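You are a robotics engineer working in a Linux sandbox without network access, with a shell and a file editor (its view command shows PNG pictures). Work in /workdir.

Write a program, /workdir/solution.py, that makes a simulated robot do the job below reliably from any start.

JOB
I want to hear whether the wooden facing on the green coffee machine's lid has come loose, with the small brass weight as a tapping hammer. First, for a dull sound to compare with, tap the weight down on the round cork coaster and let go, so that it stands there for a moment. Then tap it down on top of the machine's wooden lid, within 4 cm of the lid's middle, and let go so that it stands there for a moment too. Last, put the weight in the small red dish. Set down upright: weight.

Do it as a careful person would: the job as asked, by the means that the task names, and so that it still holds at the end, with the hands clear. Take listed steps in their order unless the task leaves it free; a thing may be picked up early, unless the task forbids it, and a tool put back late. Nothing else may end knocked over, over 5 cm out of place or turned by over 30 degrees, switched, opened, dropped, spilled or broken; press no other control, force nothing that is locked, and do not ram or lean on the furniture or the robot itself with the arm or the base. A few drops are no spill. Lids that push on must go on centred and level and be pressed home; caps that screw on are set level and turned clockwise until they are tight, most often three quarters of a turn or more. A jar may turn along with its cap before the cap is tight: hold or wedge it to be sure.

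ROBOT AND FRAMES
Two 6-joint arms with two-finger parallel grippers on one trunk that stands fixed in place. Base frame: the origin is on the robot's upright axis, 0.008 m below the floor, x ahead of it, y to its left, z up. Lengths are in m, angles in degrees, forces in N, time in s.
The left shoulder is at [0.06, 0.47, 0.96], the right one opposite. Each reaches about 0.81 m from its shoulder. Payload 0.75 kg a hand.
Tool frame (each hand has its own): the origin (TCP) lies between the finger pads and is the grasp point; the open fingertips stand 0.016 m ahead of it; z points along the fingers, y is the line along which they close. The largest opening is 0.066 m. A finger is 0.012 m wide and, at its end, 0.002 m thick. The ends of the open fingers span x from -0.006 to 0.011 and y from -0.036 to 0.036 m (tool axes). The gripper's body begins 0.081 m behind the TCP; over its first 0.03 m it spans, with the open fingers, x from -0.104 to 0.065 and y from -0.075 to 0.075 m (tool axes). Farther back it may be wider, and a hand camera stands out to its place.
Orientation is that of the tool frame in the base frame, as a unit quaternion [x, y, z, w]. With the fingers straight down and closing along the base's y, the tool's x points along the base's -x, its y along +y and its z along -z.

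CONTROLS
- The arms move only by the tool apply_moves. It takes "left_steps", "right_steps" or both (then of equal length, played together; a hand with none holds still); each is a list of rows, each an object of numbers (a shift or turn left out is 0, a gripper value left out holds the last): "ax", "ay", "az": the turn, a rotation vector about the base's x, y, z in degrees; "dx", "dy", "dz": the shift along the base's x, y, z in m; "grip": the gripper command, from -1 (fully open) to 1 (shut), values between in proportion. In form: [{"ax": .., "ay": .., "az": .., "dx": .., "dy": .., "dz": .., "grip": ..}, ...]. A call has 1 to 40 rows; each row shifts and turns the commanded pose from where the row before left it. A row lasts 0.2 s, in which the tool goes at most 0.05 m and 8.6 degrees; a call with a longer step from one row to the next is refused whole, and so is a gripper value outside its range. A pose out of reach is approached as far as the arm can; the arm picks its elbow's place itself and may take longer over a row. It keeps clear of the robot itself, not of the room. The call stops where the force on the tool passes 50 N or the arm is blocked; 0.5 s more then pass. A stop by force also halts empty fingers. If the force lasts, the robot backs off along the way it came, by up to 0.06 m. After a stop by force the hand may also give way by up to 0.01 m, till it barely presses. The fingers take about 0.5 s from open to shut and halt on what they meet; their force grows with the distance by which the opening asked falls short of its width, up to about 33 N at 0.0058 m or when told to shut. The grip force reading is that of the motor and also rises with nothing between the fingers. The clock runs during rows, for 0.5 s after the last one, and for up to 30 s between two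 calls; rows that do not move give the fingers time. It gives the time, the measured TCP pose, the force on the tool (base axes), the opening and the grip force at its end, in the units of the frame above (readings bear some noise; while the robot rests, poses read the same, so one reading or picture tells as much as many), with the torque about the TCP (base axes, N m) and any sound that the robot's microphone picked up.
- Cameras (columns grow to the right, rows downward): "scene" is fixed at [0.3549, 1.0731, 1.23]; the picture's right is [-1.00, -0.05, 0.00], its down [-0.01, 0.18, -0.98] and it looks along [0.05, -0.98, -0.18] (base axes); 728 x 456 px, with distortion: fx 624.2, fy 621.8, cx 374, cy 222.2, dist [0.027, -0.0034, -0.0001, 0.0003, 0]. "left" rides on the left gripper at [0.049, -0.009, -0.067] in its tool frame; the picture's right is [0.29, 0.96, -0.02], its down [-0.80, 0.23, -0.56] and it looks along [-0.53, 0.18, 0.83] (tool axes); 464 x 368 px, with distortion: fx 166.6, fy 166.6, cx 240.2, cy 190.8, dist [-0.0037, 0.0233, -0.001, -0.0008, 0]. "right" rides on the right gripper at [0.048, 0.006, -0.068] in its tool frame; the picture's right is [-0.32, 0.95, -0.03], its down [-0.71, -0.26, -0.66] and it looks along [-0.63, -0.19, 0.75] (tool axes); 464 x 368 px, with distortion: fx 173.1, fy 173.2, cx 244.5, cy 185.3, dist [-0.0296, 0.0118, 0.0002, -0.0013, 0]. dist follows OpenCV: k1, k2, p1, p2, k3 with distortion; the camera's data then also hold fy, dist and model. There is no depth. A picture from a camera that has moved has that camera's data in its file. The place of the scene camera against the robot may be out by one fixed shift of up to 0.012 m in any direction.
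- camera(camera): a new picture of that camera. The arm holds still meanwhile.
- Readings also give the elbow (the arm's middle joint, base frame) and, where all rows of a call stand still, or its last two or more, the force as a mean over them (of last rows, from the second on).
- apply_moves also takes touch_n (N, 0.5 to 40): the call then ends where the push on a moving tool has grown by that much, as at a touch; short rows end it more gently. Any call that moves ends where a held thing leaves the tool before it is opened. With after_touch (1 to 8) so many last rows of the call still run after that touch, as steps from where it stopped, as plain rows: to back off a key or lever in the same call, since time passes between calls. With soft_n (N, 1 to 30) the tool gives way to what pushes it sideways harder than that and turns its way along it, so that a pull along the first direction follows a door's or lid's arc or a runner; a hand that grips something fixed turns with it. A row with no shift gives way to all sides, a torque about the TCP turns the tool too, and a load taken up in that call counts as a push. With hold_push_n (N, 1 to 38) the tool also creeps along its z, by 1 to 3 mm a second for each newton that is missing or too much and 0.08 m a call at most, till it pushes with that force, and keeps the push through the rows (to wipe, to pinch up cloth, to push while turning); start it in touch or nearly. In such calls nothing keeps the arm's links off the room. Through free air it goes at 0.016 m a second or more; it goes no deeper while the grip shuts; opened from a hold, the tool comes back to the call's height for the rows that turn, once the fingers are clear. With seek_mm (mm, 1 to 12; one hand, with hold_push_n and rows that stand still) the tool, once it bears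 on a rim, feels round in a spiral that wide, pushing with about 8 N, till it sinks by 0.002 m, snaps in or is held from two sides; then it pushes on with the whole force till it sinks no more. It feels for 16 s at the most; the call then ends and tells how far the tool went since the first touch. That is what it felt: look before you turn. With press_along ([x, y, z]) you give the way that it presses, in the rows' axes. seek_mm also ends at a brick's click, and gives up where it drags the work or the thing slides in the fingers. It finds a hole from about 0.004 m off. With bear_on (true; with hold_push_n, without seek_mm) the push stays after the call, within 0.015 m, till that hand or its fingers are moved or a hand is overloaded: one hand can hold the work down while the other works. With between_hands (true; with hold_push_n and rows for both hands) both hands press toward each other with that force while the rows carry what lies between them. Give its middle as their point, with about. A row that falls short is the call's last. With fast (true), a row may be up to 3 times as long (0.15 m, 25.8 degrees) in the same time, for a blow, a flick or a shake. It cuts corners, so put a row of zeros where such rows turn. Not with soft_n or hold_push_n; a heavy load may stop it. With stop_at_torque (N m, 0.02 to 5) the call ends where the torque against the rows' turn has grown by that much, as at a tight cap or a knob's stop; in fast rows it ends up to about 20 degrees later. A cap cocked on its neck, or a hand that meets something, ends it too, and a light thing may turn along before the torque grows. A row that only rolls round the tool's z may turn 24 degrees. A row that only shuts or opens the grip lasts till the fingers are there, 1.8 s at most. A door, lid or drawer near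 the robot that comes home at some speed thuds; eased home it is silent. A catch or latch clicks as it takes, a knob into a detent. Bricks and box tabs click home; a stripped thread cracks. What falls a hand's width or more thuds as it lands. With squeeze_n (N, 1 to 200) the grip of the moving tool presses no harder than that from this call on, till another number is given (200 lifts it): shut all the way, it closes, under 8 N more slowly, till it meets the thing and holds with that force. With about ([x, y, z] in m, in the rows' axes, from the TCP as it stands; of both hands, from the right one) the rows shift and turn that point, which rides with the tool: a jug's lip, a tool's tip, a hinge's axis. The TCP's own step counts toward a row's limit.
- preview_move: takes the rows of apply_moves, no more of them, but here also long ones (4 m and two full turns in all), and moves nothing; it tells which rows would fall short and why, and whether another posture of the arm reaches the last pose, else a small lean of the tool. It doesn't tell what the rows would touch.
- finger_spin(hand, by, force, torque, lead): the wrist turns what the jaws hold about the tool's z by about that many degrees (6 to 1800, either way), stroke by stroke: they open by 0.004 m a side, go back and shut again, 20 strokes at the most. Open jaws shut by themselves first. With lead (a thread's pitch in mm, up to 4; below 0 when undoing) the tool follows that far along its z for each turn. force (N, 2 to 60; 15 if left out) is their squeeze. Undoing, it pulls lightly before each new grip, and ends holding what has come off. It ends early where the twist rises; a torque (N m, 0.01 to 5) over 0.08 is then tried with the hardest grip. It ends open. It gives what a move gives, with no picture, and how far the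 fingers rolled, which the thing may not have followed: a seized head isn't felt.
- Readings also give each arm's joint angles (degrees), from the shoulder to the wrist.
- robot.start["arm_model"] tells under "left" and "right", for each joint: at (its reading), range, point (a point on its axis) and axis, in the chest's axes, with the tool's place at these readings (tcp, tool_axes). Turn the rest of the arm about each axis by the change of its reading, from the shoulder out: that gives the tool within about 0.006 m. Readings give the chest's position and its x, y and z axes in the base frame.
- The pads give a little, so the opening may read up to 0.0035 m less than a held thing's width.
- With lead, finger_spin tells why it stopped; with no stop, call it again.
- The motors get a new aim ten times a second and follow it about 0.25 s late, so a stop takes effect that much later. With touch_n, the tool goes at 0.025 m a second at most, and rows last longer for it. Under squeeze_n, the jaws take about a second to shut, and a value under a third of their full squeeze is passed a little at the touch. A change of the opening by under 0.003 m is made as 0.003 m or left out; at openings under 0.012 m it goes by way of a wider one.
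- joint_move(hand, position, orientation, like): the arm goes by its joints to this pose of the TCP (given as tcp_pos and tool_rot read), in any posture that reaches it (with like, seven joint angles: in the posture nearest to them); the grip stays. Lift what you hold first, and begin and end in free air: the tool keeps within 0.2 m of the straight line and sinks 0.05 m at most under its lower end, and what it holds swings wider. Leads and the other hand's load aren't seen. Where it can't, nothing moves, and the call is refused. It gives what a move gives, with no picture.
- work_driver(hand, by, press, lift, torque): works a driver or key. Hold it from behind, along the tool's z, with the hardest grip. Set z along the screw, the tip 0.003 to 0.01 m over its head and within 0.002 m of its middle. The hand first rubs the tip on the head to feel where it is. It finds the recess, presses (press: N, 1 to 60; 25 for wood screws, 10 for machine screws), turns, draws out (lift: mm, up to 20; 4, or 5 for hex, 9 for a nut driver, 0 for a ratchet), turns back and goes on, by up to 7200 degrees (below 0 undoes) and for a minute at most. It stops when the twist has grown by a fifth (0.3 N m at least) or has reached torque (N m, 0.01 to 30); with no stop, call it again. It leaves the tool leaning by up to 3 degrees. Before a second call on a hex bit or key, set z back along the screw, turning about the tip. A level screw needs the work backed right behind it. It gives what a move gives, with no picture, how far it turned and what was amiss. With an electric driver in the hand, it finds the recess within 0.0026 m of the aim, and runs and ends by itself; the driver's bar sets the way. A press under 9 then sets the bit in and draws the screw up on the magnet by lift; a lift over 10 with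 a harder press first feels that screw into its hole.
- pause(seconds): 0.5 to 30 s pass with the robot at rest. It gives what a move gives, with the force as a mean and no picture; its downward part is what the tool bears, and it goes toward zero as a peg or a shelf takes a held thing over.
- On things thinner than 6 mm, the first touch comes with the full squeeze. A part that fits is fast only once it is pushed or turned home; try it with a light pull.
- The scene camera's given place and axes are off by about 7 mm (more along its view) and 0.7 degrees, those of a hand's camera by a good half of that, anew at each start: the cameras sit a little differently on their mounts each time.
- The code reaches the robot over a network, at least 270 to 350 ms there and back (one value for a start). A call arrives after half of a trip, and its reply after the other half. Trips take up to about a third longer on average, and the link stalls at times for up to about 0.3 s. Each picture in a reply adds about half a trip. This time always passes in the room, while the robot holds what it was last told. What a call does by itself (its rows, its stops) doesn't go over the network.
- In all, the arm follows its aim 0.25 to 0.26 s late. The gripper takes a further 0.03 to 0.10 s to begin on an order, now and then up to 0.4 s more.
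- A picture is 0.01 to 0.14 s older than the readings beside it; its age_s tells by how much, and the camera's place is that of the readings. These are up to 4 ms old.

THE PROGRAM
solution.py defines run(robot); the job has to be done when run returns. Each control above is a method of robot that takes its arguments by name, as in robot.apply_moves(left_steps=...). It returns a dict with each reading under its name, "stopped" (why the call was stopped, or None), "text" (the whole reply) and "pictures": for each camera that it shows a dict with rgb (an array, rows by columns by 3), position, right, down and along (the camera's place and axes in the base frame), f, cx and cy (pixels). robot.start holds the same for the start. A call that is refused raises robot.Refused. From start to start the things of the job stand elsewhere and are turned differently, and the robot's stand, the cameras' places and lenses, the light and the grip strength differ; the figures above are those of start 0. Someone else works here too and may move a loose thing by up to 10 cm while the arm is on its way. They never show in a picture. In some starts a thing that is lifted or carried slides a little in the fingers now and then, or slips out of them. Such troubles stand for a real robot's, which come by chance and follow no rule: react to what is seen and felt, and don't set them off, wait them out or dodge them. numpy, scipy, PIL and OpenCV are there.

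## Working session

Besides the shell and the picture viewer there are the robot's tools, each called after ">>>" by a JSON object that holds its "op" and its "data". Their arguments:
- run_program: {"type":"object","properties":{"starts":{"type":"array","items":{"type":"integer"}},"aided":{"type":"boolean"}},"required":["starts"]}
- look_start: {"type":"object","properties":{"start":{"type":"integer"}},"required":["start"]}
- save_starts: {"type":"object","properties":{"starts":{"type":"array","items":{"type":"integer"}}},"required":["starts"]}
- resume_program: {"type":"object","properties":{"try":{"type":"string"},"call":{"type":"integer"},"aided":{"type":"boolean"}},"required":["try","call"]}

Start 0 reads:
time_s: 0.0
left_tcp_pos: [0.2988, 0.1914, 1.1801]
left_tool_rot: [0.0, 1.0, 0.004, -0.003]
left_wrist_force: [-0.3, -0.7, 1.1]
left_torque: [0.08, 0.0, 0.0]
left_width: 0.0661
left_gripper_force: 0.2
left_joint angles: [49.4, 7.6, 0.0, 56.7, 0.0, 116.4, 49.4]
left_elbow: [0.124, 0.395, 1.25]
right_tcp_pos: [0.3001, -0.4701, 1.1574]
right_tool_rot: [-0.002, 1.0, -0.001, -0.004]
right_wrist_force: [-0.5, -0.2, 1.1]
right_torque: [0.02, 0.0, 0.0]
right_width: 0.0661
right_gripper_force: 0.0
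right_joint angles: [0.1, -19.2, 0.0, 90.9, -0.1, 108.9, -0.2]
right_elbow: [0.017, -0.4702, 1.2629]
chest position: [0.0001, 0.0, 0.9601]
chest axes: [[1.0, 0.0, 0.0], [0.0, 1.0, 0.0], [0.0, 0.0, 1.0]]
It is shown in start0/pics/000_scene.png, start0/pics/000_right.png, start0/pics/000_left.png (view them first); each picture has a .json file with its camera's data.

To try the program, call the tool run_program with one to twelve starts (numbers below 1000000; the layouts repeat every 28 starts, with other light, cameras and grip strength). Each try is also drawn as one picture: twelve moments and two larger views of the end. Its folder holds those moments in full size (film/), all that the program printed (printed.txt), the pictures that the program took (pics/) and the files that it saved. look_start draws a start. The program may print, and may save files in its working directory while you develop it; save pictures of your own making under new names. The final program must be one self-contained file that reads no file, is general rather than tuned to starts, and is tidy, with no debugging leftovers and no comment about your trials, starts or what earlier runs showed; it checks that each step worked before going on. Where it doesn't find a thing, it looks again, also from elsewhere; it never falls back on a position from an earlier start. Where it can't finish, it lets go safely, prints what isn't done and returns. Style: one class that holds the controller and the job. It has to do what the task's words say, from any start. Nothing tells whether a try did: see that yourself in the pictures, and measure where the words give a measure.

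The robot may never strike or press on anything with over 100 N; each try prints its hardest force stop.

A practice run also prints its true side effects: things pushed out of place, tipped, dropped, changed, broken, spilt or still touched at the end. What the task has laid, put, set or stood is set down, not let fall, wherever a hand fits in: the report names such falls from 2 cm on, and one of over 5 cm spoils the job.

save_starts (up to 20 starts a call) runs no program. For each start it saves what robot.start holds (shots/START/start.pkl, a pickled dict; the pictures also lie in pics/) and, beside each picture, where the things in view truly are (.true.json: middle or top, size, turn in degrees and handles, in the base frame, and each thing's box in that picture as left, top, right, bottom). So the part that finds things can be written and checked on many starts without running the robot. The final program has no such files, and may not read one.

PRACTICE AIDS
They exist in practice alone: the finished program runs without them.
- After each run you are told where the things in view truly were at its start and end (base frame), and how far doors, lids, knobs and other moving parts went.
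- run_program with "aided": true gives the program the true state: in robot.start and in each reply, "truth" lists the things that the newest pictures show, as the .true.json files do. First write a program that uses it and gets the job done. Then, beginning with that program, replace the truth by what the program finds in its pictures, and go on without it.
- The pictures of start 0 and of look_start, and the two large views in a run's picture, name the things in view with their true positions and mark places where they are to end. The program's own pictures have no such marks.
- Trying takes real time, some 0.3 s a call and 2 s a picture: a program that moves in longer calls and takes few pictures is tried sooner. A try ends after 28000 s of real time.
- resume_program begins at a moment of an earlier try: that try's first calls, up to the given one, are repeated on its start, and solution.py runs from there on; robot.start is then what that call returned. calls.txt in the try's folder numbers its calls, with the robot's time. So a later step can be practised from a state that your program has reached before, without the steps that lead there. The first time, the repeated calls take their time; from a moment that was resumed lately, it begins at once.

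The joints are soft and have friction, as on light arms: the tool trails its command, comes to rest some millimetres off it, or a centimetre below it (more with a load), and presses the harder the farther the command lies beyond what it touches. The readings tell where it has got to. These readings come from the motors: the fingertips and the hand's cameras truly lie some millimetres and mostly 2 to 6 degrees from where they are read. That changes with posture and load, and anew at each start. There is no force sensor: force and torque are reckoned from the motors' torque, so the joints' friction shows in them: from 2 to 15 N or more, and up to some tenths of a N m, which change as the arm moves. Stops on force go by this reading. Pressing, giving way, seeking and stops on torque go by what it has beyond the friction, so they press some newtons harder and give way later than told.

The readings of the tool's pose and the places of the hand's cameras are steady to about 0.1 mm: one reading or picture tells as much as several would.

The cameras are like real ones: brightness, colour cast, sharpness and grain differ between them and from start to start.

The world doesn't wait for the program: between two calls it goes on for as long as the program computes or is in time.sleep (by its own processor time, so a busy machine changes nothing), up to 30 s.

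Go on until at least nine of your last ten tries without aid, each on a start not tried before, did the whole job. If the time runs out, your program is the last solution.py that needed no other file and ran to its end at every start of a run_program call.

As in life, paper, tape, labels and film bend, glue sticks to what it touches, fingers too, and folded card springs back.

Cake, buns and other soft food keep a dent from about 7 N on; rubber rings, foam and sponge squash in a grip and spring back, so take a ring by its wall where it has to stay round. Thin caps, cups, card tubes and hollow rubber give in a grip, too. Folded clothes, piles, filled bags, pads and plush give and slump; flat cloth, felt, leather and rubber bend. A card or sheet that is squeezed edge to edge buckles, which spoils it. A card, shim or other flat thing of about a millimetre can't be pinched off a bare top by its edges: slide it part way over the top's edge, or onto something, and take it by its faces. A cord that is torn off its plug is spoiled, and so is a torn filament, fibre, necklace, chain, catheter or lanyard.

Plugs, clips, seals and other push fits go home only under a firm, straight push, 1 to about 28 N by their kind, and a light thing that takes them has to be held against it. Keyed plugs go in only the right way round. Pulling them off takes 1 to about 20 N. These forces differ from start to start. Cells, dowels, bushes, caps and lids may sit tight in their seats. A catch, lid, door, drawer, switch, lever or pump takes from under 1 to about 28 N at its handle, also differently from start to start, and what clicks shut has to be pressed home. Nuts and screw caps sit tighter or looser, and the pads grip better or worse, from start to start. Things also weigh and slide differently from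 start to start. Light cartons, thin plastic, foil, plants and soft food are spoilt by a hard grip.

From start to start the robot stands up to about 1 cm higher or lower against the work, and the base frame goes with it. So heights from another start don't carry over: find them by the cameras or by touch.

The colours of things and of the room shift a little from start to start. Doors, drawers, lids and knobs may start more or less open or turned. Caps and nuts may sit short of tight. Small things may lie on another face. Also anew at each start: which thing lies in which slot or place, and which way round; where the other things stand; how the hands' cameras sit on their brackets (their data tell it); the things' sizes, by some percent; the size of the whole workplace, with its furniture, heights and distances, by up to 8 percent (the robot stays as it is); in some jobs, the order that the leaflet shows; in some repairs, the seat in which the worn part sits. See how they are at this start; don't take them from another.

```bash
cd /workdir && ls -laR . | head -50 && cat start0/pics/*.json; nproc; python3 -c "import cv2, scipy, numpy; print(cv2.__version__, scipy.__version__, numpy.__version__)"; pip list 2>/dev/null
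```

```text
.:
total 16
drwxr-xr-x  4 agent agent 4096 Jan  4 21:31 .
drwxr-xr-x 22 root  root  4096 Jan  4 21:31 ..
drwxr-xr-x  2 agent agent 4096 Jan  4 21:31 pics
drwxr-xr-x  3 agent agent 4096 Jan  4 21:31 start0

./pics:
total 8
drwxr-xr-x 2 agent agent 4096 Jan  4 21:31 .
drwxr-xr-x 4 agent agent 4096 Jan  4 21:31 ..

./start0:
total 12
drwxr-xr-x 3 agent agent 4096 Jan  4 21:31 .
drwxr-xr-x 4 agent agent 4096 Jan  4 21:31 ..
drwxr-xr-x 2 agent agent 4096 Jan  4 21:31 pics

./start0/pics:
total 1000
drwxr-xr-x 2 agent agent   4096 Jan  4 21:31 .
drwxr-xr-x 3 agent agent   4096 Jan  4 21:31 ..
-rw-r--r-- 1 agent agent    276 Jan  1  1970 000_left.json
-rw-r--r-- 1 agent agent 258094 Jan  1  1970 000_left.png
-rw-r--r-- 1 agent agent    279 Jan  1  1970 000_right.json
-rw-r--r-- 1 agent agent 245747 Jan  1  1970 000_right.png
-rw-r--r-- 1 agent agent    275 Jan  1  1970 000_scene.json
-rw-r--r-- 1 agent agent 491691 Jan  1  1970 000_scene.png
{"position": [0.2501, 0.1832, 1.2477], "right": [-0.2854, 0.9579, 0.0309], "down": [0.8037, 0.2215, 0.5523], "along": [0.5222, 0.1825, -0.833], "f": 166.6, "cx": 240.2, "cy": 190.8, "fy": 166.6, "dist": [-0.0037, 0.0233, -0.001, -0.0008, 0], "model": "radial", "age_s": 0.019}{"position": [0.2531, -0.4643, 1.2239], "right": [0.3161, 0.9484, 0.0246], "down": [0.7122, -0.2544, 0.6543], "along": [0.6268, -0.1893, -0.7558], "f": 173.1, "cx": 244.5, "cy": 185.3, "fy": 173.2, "dist": [-0.0296, 0.0118, 0.0002, -0.0013, 0], "model": "radial", "age_s": 0.033}{"position": [0.3549, 1.0731, 1.23], "right": [-0.9989, -0.0461, 0.0], "down": [-0.0084, 0.1816, -0.9833], "along": [0.0453, -0.9823, -0.1818], "f": 624.2, "cx": 374.0, "cy": 222.2, "fy": 621.8, "dist": [0.027, -0.0034, -0.0001, 0.0003, 0], "model": "radial", "age_s": 0.045}2
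4.12.0 1.16.1 2.3.5
```

View /workdir/start0/pics/000_scene.png

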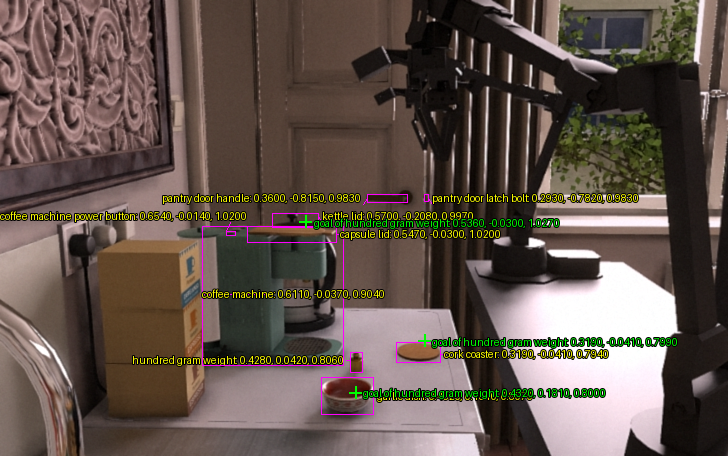

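View /workdir/start0/pics/000_right.png

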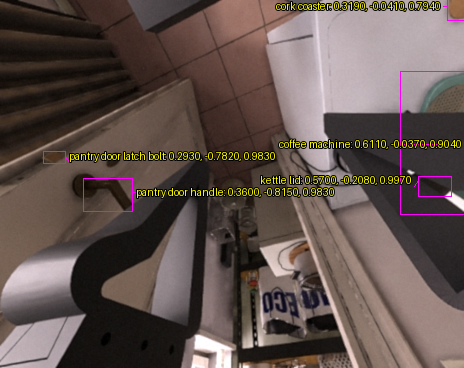

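View /workdir/start0/pics/000_left.png

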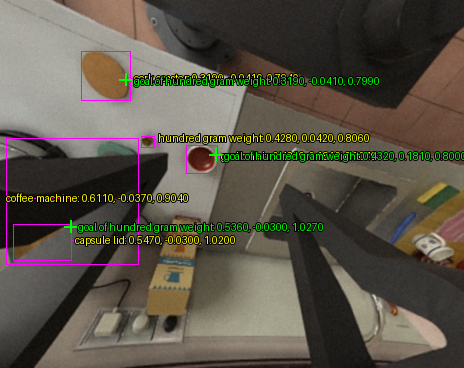

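>>> {"op": "save_starts", "data": {"starts": [0,1,2,3,4,5,6,7,8,9,10,11,12,13,14,15,16,17,18,19]}}

```text
shots/0: start.pkl, pics/000_scene.true.json, pics/000_right.true.json, pics/000_left.true.json
shots/1: start.pkl, pics/000_scene.true.json, pics/000_right.true.json, pics/000_left.true.json
shots/2: start.pkl, pics/000_scene.true.json, pics/000_right.true.json, pics/000_left.true.json
shots/3: start.pkl, pics/000_scene.true.json, pics/000_right.true.json, pics/000_left.true.json
shots/4: start.pkl, pics/000_scene.true.json, pics/000_right.true.json, pics/000_left.true.json
shots/5: start.pkl, pics/000_scene.true.json, pics/000_right.true.json, pics/000_left.true.json
shots/6: start.pkl, pics/000_scene.true.json, pics/000_right.true.json, pics/000_left.true.json
shots/7: start.pkl, pics/000_scene.true.json, pics/000_right.true.json, pics/000_left.true.json
shots/8: start.pkl, pics/000_scene.true.json, pics/000_right.true.json, pics/000_left.true.json
shots/9: start.pkl, pics/000_scene.true.json, pics/000_right.true.json, pics/000_left.true.json
shots/10: start.pkl, pics/000_scene.true.json, pics/000_right.true.json, pics/000_left.true.json
shots/11: start.pkl, pics/000_scene.true.json, pics/000_right.true.json, pics/000_left.true.json
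shots/12: start.pkl, pics/000_scene.true.json, pics/000_right.true.json, pics/000_left.true.json
shots/13: start.pkl, pics/000_scene.true.json, pics/000_right.true.json, pics/000_left.true.json
shots/14: start.pkl, pics/000_scene.true.json, pics/000_right.true.json, pics/000_left.true.json
shots/15: start.pkl, pics/000_scene.true.json, pics/000_right.true.json, pics/000_left.true.json
shots/16: start.pkl, pics/000_scene.true.json, pics/000_right.true.json, pics/000_left.true.json
shots/17: start.pkl, pics/000_scene.true.json, pics/000_right.true.json, pics/000_left.true.json
shots/18: start.pkl, pics/000_scene.true.json, pics/000_right.true.json, pics/000_left.true.json
shots/19: start.pkl, pics/000_scene.true.json, pics/000_right.true.json, pics/000_left.true.json
```

```bash
cd /workdir && ls shots/0/pics && cat shots/0/pics/000_scene.true.json; echo; python3 -c "
import pickle
d=pickle.load(open('shots/0/start.pkl','rb'))
for k,v in d.items():
    if k=='pictures':
        for c,p in v.items(): print(c,{a:(b if a!='rgb' else b.shape) for a,b in p.items()})
    else: print(k,repr(v))
"
```

```text
000_left.json
000_left.png
000_left.true.json
000_right.json
000_right.png
000_right.true.json
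000_scene.json
000_scene.png
000_scene.true.json
{"time_s": 0.0, "things": [{"name": "hundred gram weight", "centre": [0.428, 0.042, 0.806], "size": [0.023, 0.023, 0.031], "yaw": 12.0, "tilt": 0, "foot_top_z": [0.791, 0.822], "box": [350, 352, 362, 372]}, {"name": "cork coaster", "centre": [0.319, -0.041, 0.794], "size": [0.079, 0.079, 0.006], "yaw": 158.0, "tilt": 0, "foot_top_z": [0.791, 0.796], "box": [396, 342, 440, 362]}, {"name": "coffee machine", "centre": [0.611, -0.037, 0.904], "size": [0.096, 0.305, 0.227], "yaw": -97.0, "tilt": 0, "foot_top_z": [0.791, 1.018], "box": [202, 226, 343, 365]}, {"name": "garlic dish", "centre": [0.432, 0.181, 0.807], "size": [0.077, 0.075, 0.032], "yaw": 147.0, "tilt": 0, "foot_top_z": [0.791, 0.823], "box": [321, 377, 373, 414]}, {"name": "pantry door latch bolt", "centre": [0.293, -0.782, 0.983], "moves": "slides", "axis": [0.96, -0.28, 0.0], "now": -0.0, "shut_open": [0.0, 0.012], "box": [424, 194, 428, 201]}, {"name": "capsule lid", "centre": [0.547, -0.03, 1.02], "handles": [[0.478, -0.022, 1.021]], "moves": "turns", "axis": [0.12, 0.99, 0.0], "pivot": [0.616, -0.038, 1.021], "now": -0.0, "shut_open": [0.0, 85.0], "box": [247, 226, 336, 242]}, {"name": "pantry door handle", "centre": [0.36, -0.815, 0.983], "handles": [[0.368, -0.893, 0.983], [0.408, -0.754, 0.983]], "moves": "turns", "axis": [0.28, 0.96, 0.0], "pivot": [0.335, -0.799, 0.983], "now": -0.0, "shut_open": [0.0, 38.0], "box": [367, 194, 407, 202]}, {"name": "kettle lid", "centre": [0.57, -0.208, 0.997], "handles": [[0.579, -0.218, 1.019]], "moves": "turns", "axis": [-0.74, -0.68, 0.0], "pivot": [0.539, -0.174, 0.997], "now": -0.0, "shut_open": [0.0, 82.0], "box": [272, 213, 318, 227]}, {"name": "coffee machine power button", "centre": [0.654, -0.014, 1.02], "handles":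 [[0.654, -0.014, 1.022]], "moves": "slides", "axis": [0.0, 0.0, -1.0], "now": -0.0, "shut_open": [0.0, 0.003], "box": [226, 231, 235, 235]}]}
stopped None
text 'time_s: 0.0\nleft_tcp_pos: [0.2988, 0.1914, 1.1801]\nleft_tool_rot: [0.0, 1.0, 0.004, -0.003]\nleft_wrist_force: [-0.3, -0.7, 1.1]\nleft_torque: [0.08, 0.0, 0.0]\nleft_width: 0.0661\nleft_gripper_force: 0.2\nleft_joint angles: [49.4, 7.6, 0.0, 56.7, 0.0, 116.4, 49.4]\nleft_elbow: [0.124, 0.395, 1.25]\nright_tcp_pos: [0.3001, -0.4701, 1.1574]\nright_tool_rot: [-0.002, 1.0, -0.001, -0.004]\nright_wrist_force: [-0.5, -0.2, 1.1]\nright_torque: [0.02, 0.0, 0.0]\nright_width: 0.0661\nright_gripper_force: 0.0\nright_joint angles: [0.1, -19.2, 0.0, 90.9, -0.1, 108.9, -0.2]\nright_elbow: [0.017, -0.4702, 1.2629]\nchest position: [0.0001, 0.0, 0.9601]\nchest axes: [[1.0, 0.0, 0.0], [0.0, 1.0, 0.0], [0.0, 0.0, 1.0]]'
time_s 0.0
left_tcp_pos [0.2988, 0.1914, 1.1801]
left_tool_rot [0.0, 1.0, 0.004, -0.003]
left_wrist_force [-0.3, -0.7, 1.1]
left_torque [0.08, 0.0, 0.0]
left_width 0.0661
left_gripper_force 0.2
left_joint angles [49.4, 7.6, 0.0, 56.7, 0.0, 116.4, 49.4]
left_elbow [0.124, 0.395, 1.25]
right_tcp_pos [0.3001, -0.4701, 1.1574]
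right_tool_rot [-0.002, 1.0, -0.001, -0.004]
right_wrist_force [-0.5, -0.2, 1.1]
right_torque [0.02, 0.0, 0.0]
right_width 0.0661
right_gripper_force 0.0
right_joint angles [0.1, -19.2, 0.0, 90.9, -0.1, 108.9, -0.2]
right_elbow [0.017, -0.4702, 1.2629]
chest position [0.0001, 0.0, 0.9601]
chest axes [[1.0, 0.0, 0.0], [0.0, 1.0, 0.0], [0.0, 0.0, 1.0]]
scene {'position': array([0.3549, 1.0731, 1.23  ]), 'right': array([-0.9989, -0.0461,  0.    ]), 'down': array([-0.0084,  0.1816, -0.9833]), 'along': array([ 0.0453, -0.9823, -0.1818]), 'f': 624.2, 'cx': 374.0, 'cy': 222.2, 'fy': 621.8, 'dist': array([ 0.027 , -0.0034, -0.0001,  0.0003,  0.    ]), 'model': 'radial', 'age_s': 0.045, 'rgb': (456, 728, 3)}
right {'position': array([ 0.2531, -0.4643,  1.2239]), 'right': array([0.3161, 0.9484, 0.0246]), 'down': array([ 0.7122, -0.2544,  0.6543]), 'along': array([ 0.6268, -0.1893, -0.7558]), 'f': 173.1, 'cx': 244.5, 'cy': 185.3, 'fy': 173.2, 'dist': array([-0.0296,  0.0118,  0.0002, -0.0013,  0.    ]), 'model': 'radial', 'age_s': 0.033, 'rgb': (368, 464, 3)}
left {'position': array([0.2501, 0.1832, 1.2477]), 'right': array([-0.2854,  0.9579,  0.0309]), 'down': array([0.8037, 0.2215, 0.5523]), 'along': array([ 0.5222,  0.1825, -0.833 ]), 'f': 166.6, 'cx': 240.2, 'cy': 190.8, 'fy': 166.6, 'dist': array([-0.0037,  0.0233, -0.001 , -0.0008,  0.    ]), 'model': 'radial', 'age_s': 0.019, 'rgb': (368, 464, 3)}
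arm_model {'left': {'at': [49.42, 7.59, 0.0, 56.65, -0.03, 116.4, 49.39], 'range': [[-175.0, 175.0], [-104.0, 70.0], [0.0, 0.0], [2.0, 178.0], [-175.0, 175.0], [-105.0, 126.0], [-175.0, 175.0]], 'point': [[0.06, 0.47, -0.048], [0.06, 0.47, 0.0], [0.06, 0.47, 0.0], [0.1242, 0.3951, 0.2895], [0.2413, 0.2583, 0.3764], [0.2999, 0.1899, 0.4199], [0.2992, 0.1908, 0.3151]], 'axis': [[0.0, 0.0, -1.0], [0.7595, 0.6505, 0.0], [0.0, 0.0, 0.0], [0.7595, 0.6505, 0.0], [-0.5859, 0.6841, -0.4345], [0.7594, 0.6507, 0.0004], [0.007, -0.0088, 0.9999]], 'slides': [False, False, False, False, False, False, False], 'tcp': [0.2986, 0.1916, 0.2201], 'tool_axes': [[-1.0, -0.0005, 0.0062], [-0.0005, 1.0, 0.0088], [-0.0062, 0.0088, -0.9999]]}, 'right': {'at': [0.06, -19.25, 0.0, 90.93, -0.11, 108.89, -0.21], 'range': [[-175.0, 175.0], [-104.0, 70.0], [0.0, 0.0], [2.0, 178.0], [-175.0, 175.0], [-105.0, 126.0], [-175.0, 175.0]], 'point': [[0.06, -0.47, -0.0481], [0.06, -0.47, 0.0], [0.06, -0.47, 0.0], [0.0173, -0.47, 0.3029], [0.2072, -0.4698, 0.3657], [0.3021, -0.4697, 0.3971], [0.3011, -0.4699, 0.2924]], 'axis': [[0.0, 0.0, 1.0], [-0.0011, 1.0, 0.0], [0.0, 0.0, 0.0], [-0.0011, 1.0, 0.0], [0.9493, 0.001, 0.3143], [-0.0005, 1.0, -0.0019], [-0.01, -0.0019, -0.9999]], 'slides': [False, False, False, False, False, False, False], 'tcp': [0.3002, -0.4701, 0.1974], 'tool_axes': [[-1.0, -0.0034, 0.0092], [-0.0034, 1.0, -0.0018], [-0.0092, -0.0019, -1.0]]}}
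```

```bash
cd /workdir && mkdir -p tmp && cat > mont.py <<'E'
import sys,cv2,numpy as np
def mont(files,out,cols=3,scale=1.0,labels=None):
    ims=[cv2.imread(f) if isinstance(f,str) else f for f in files]
    ims=[cv2.resize(i,None,fx=scale,fy=scale,interpolation=cv2.INTER_AREA if scale<1 else cv2.INTER_CUBIC) for i in ims]
    h=max(i.shape[0] for i in ims);w=max(i.shape[1] for i in ims)
    rows=(len(ims)+cols-1)//cols
    M=np.zeros((rows*h,cols*w,3),np.uint8)
    for k,i in enumerate(ims):
        i=i.copy()
        if labels is not None: cv2.putText(i,str(labels[k]),(3,14),0,0.5,(0,255,255),1)
        M[k//cols*h:k//cols*h+i.shape[0],k%cols*w:k%cols*w+i.shape[1]]=i
    cv2.imwrite(out,M)
if __name__=='__main__':
    out=sys.argv[1];cols=int(sys.argv[2]);sc=float(sys.argv[3]);fs=sys.argv[4:]
    mont(fs,out,cols,sc,[f[-30:] for f in fs])
E
python3 mont.py tmp/a.png 3 0.9 shots/{0,1,2,3,4,5,6,7,8}/pics/000_scene.png
python3 mont.py tmp/b.png 3 0.9 shots/{9,10,11,12,13,14,15,16,17}/pics/000_scene.png
python3 mont.py tmp/c.png 4 1 shots/{0,1,2,3,4,5,6,7,8,9,10,11}/pics/000_left.png
python3 mont.py tmp/d.png 4 1 shots/{0,1,2,3,4,5,6,7,8,9,10,11}/pics/000_right.png

```

```text
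(no output)
```

View /workdir/tmp/a.png

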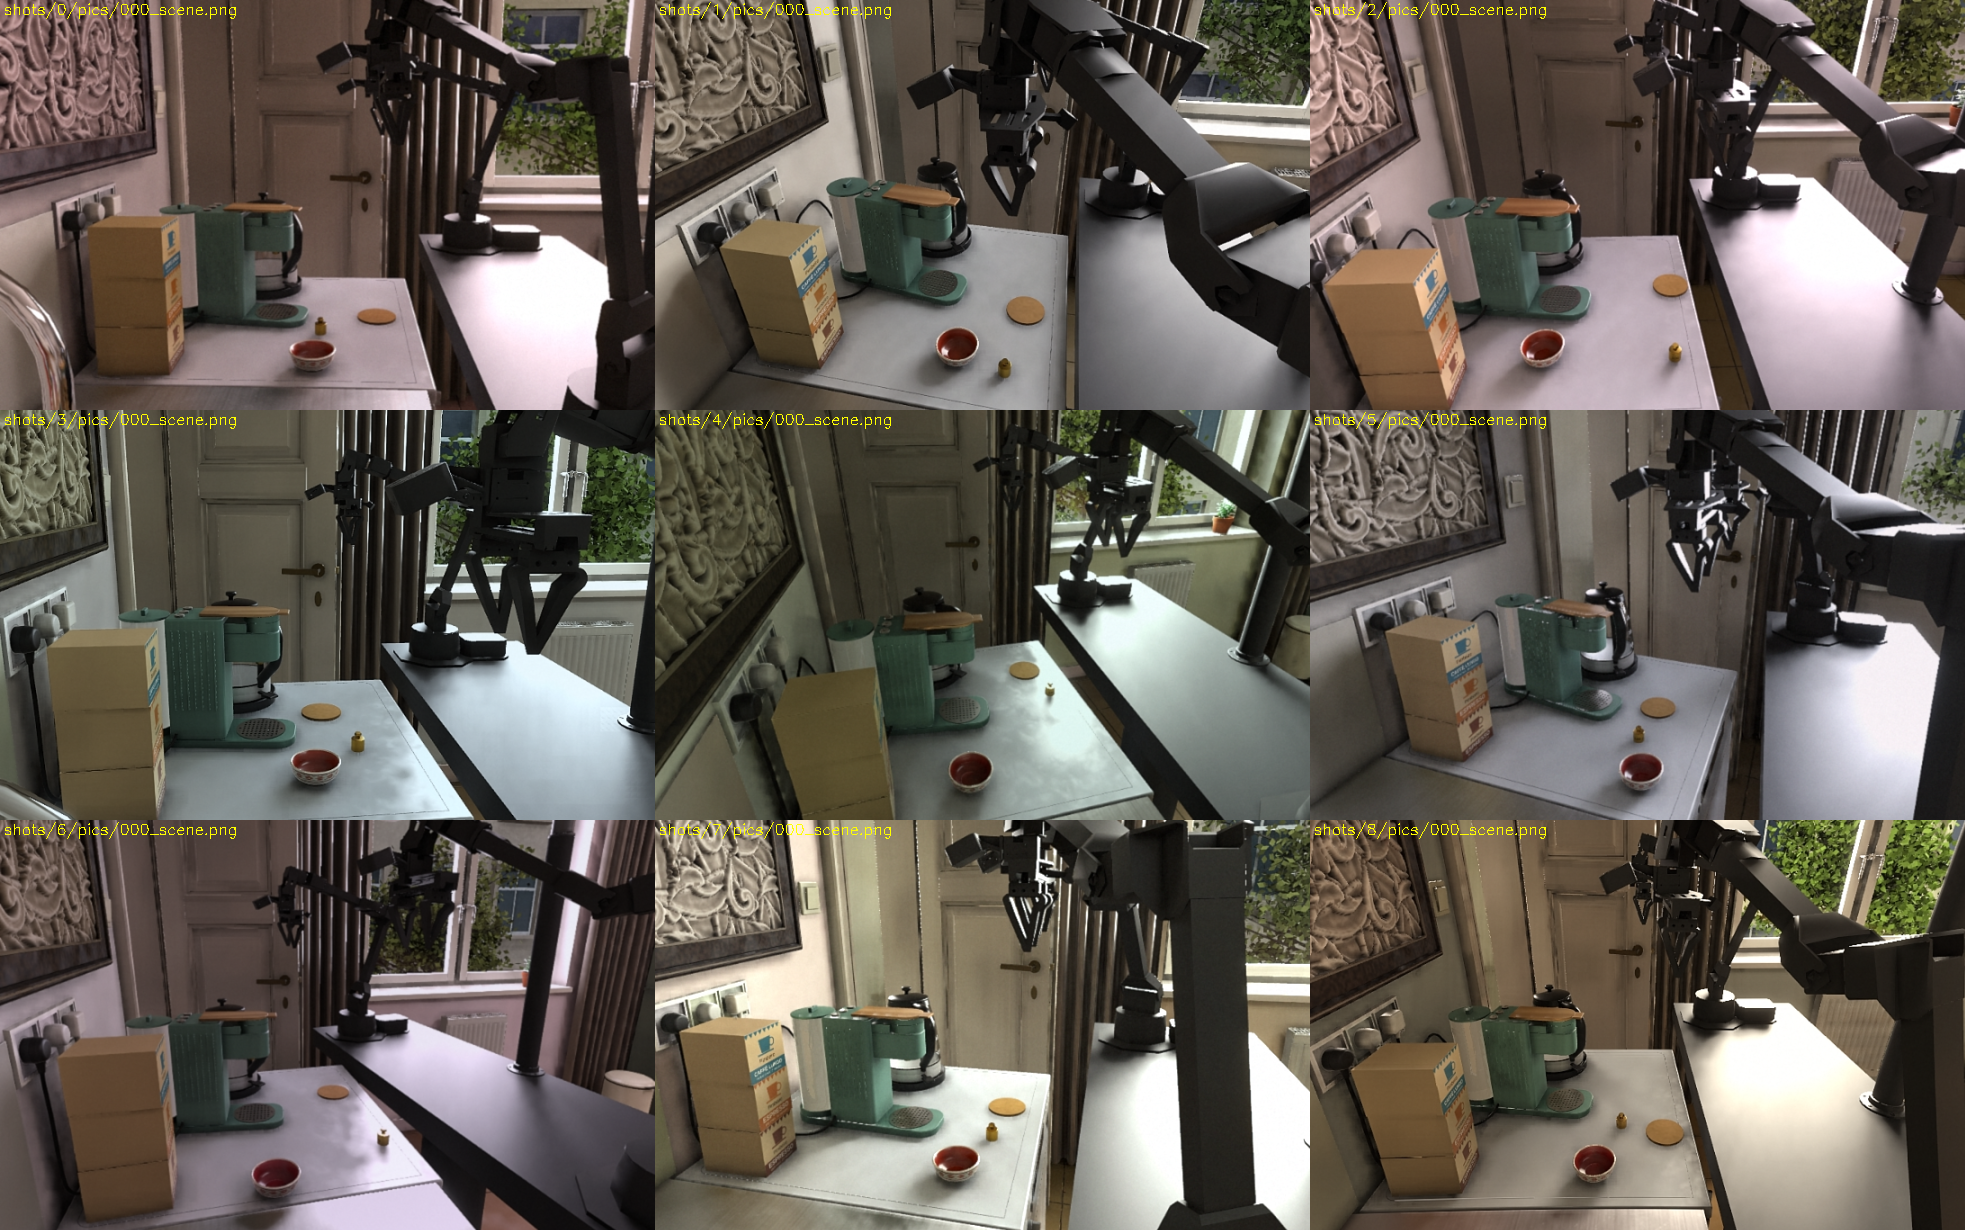

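View /workdir/tmp/b.png

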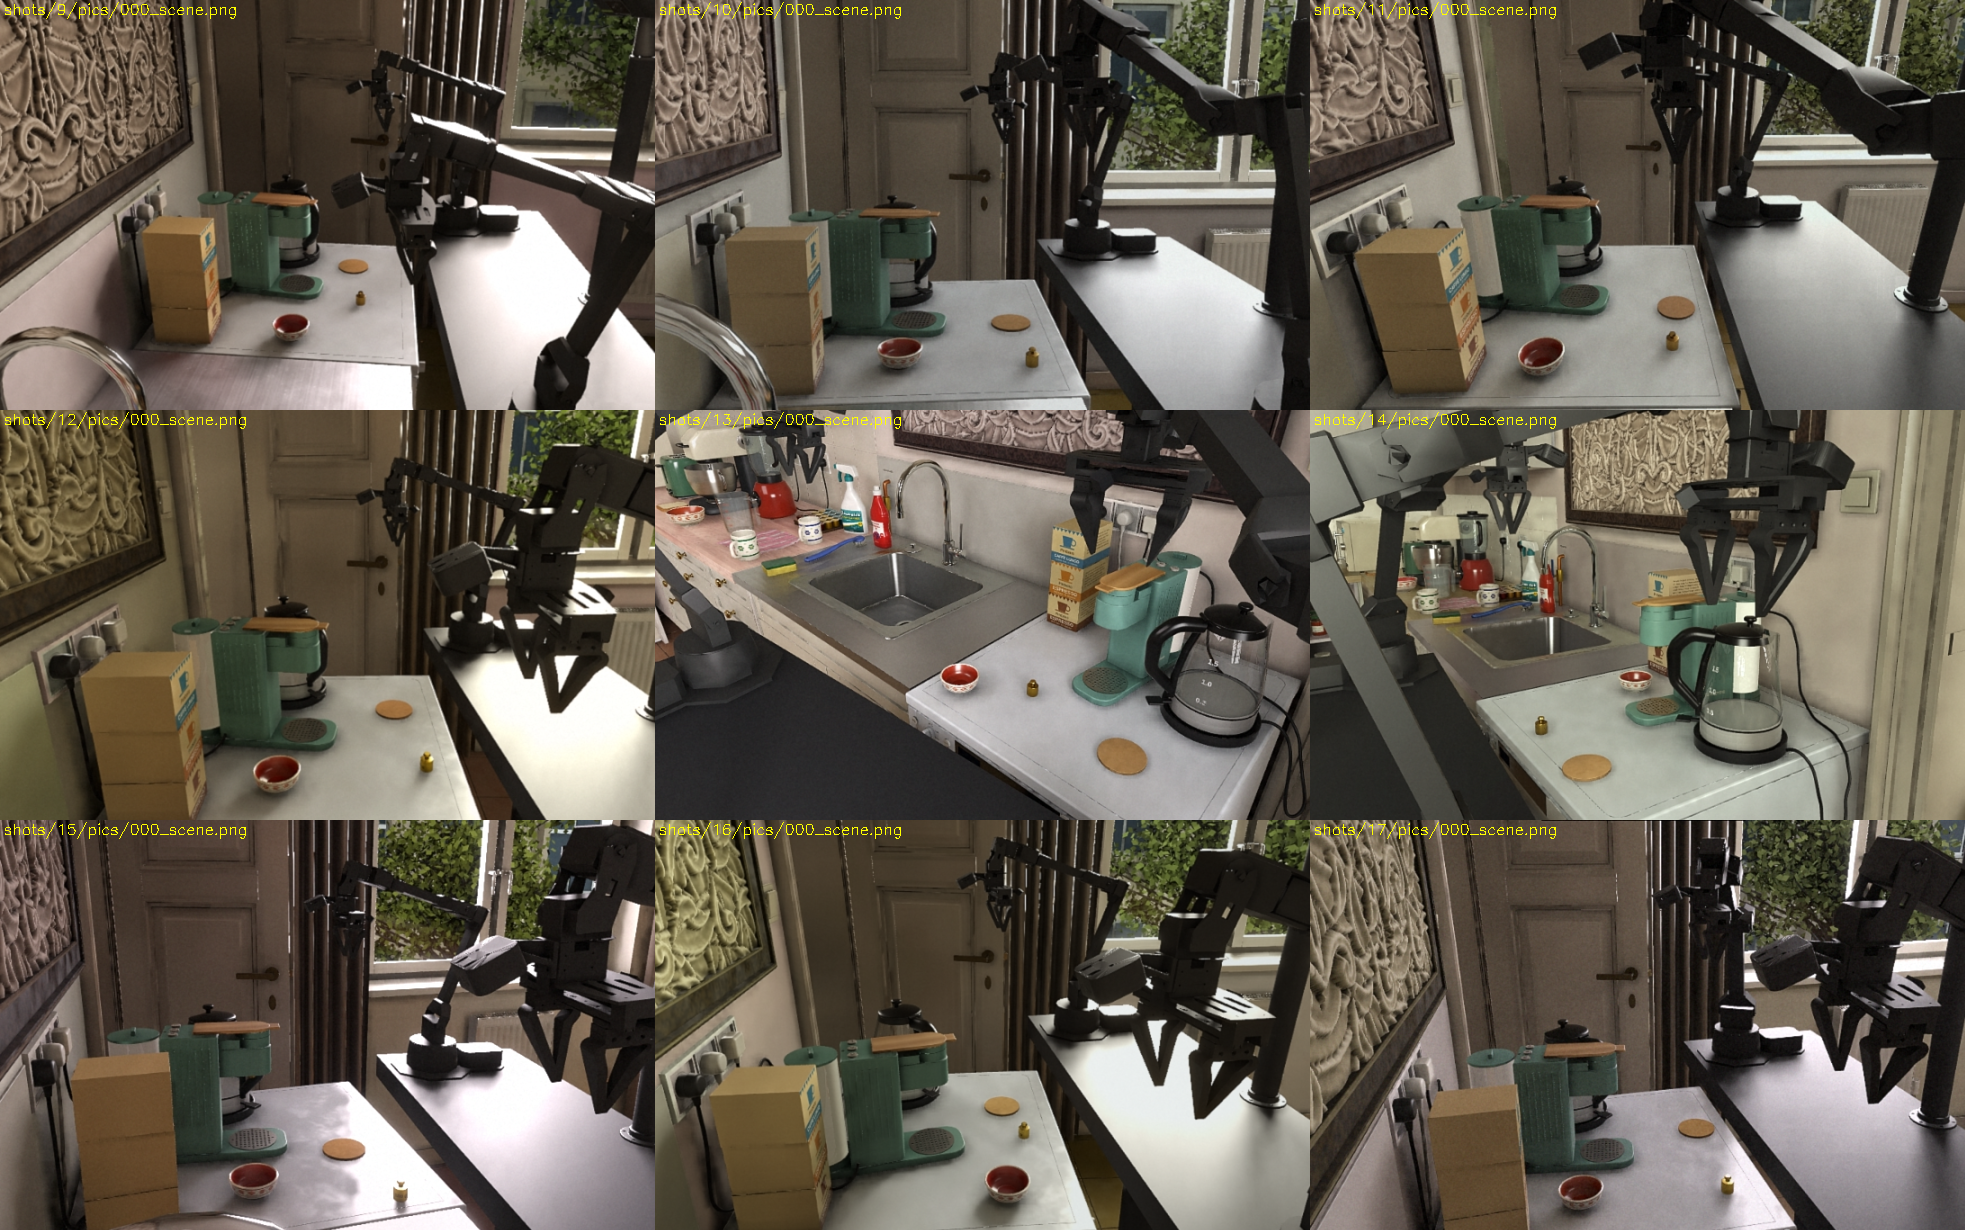

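View /workdir/tmp/c.png

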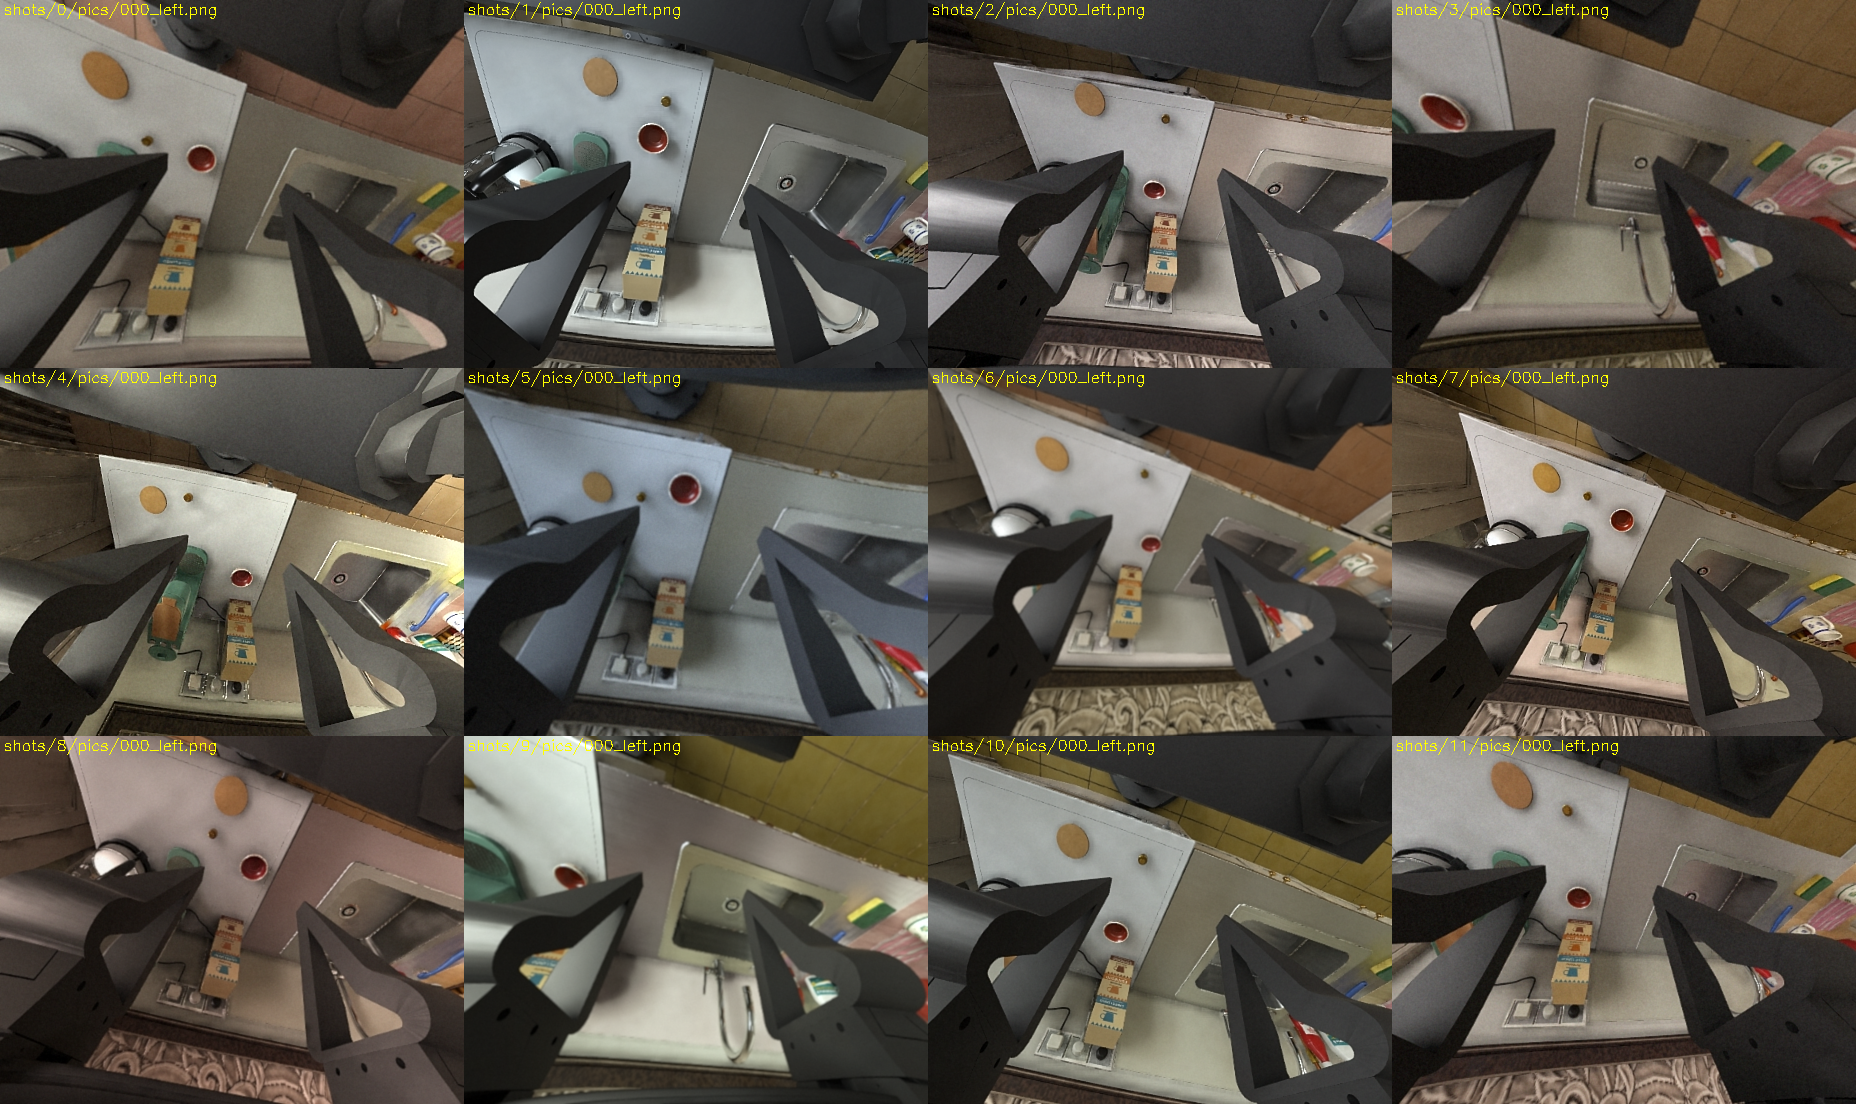

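>>> {"op": "save_starts", "data": {"starts": [20,21,22,23,24,25,26,27,28,29,30,31,32,33,34,35,36,37,38,39]}}

```text
shots/20: start.pkl, pics/000_scene.true.json, pics/000_right.true.json, pics/000_left.true.json
shots/21: start.pkl, pics/000_scene.true.json, pics/000_right.true.json, pics/000_left.true.json
shots/22: start.pkl, pics/000_scene.true.json, pics/000_right.true.json, pics/000_left.true.json
shots/23: start.pkl, pics/000_scene.true.json, pics/000_right.true.json, pics/000_left.true.json
shots/24: start.pkl, pics/000_scene.true.json, pics/000_right.true.json, pics/000_left.true.json
shots/25: start.pkl, pics/000_scene.true.json, pics/000_right.true.json, pics/000_left.true.json
shots/26: start.pkl, pics/000_scene.true.json, pics/000_right.true.json, pics/000_left.true.json
shots/27: start.pkl, pics/000_scene.true.json, pics/000_right.true.json, pics/000_left.true.json
shots/28: start.pkl, pics/000_scene.true.json, pics/000_right.true.json, pics/000_left.true.json
shots/29: start.pkl, pics/000_scene.true.json, pics/000_right.true.json, pics/000_left.true.json
shots/30: start.pkl, pics/000_scene.true.json, pics/000_right.true.json, pics/000_left.true.json
shots/31: start.pkl, pics/000_scene.true.json, pics/000_right.true.json, pics/000_left.true.json
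shots/32: start.pkl, pics/000_scene.true.json, pics/000_right.true.json, pics/000_left.true.json
shots/33: start.pkl, pics/000_scene.true.json, pics/000_right.true.json, pics/000_left.true.json
shots/34: start.pkl, pics/000_scene.true.json, pics/000_right.true.json, pics/000_left.true.json
shots/35: start.pkl, pics/000_scene.true.json, pics/000_right.true.json, pics/000_left.true.json
shots/36: start.pkl, pics/000_scene.true.json, pics/000_right.true.json, pics/000_left.true.json
shots/37: start.pkl, pics/000_scene.true.json, pics/000_right.true.json, pics/000_left.true.json
shots/38: start.pkl, pics/000_scene.true.json, pics/000_right.true.json, pics/000_left.true.json
shots/39: start.pkl, pics/000_scene.true.json, pics/000_right.true.json, pics/000_left.true.json
```

```bash
cd /workdir && cat > tab.py <<'E'
import json,pickle,glob,os,numpy as np
np.set_printoptions(precision=3,suppress=True,linewidth=200)
def truth(s):
    T={}
    for c in ('scene','left','right'):
        for t in json.load(open(f'shots/{s}/pics/000_{c}.true.json'))['things']: T.setdefault(t['name'],t)
    return T
if __name__=='__main__':
  for s in sorted(int(x) for x in os.listdir('shots')):
    T=truth(s); d=pickle.load(open(f'shots/{s}/start.pkl','rb'))
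    w,c,di,l,m=[T.get(k) for k in ('hundred gram weight','cork coaster','garlic dish','capsule lid','coffee machine')]
    print(s,'W',w['centre'][:2],w['size'][1:],w['tilt'],w['foot_top_z'][0],'C',c['centre'][:2],c['size'][0],'D',di['centre'][:2],di['size'][::2],'L',l['centre'],l['now'],m['yaw'],m['size'],'| L',np.array(d['left_tcp_pos']),'R',np.array(d['right_tcp_pos']),'S',d['pictures']['scene']['position'])
E
python3 tab.py
```

```text
0 W [0.428, 0.042] [0.023, 0.031] 0 0.791 C [0.319, -0.041] 0.079 D [0.432, 0.181] [0.077, 0.032] L [0.547, -0.03, 1.02] -0.0 -97.0 [0.096, 0.305, 0.227] | L [0.299 0.191 1.18 ] R [ 0.3   -0.47   1.157] S [0.355 1.073 1.23 ]
1 W [0.299, 0.144] [0.022, 0.031] 0 0.788 C [0.28, -0.012] 0.079 D [0.389, 0.128] [0.077, 0.032] L [0.504, -0.042, 1.017] -0.0 -96.0 [0.096, 0.304, 0.226] | L [0.294 0.197 1.177] R [ 0.3   -0.47   1.158] S [0.244 0.621 1.395]
2 W [0.3, 0.116] [0.023, 0.031] 0 0.785 C [0.288, -0.093] 0.08 D [0.538, 0.11] [0.078, 0.033] L [0.554, -0.039, 1.016] -0.0 -97.0 [0.097, 0.307, 0.229] | L [0.258 0.133 1.175] R [ 0.3   -0.47   1.157] S [0.379 0.658 1.366]
Traceback (most recent call last):
  File "/workdir/tab.py", line 12, in <module>
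    print(s,'W',w['centre'][:2],w['size'][1:],w['tilt'],w['foot_top_z'][0],'C',c['centre'][:2],c['size'][0],'D',di['centre'][:2],di['size'][::2],'L',l['centre'],l['now'],m['yaw'],m['size'],'| L',np.array(d['left_tcp_pos']),'R',np.array(d['right_tcp_pos']),'S',d['pictures']['scene']['position'])
                                                                                                                                                     ~^^^^^^^^^^
TypeError: 'NoneType' object is not subscriptable
```

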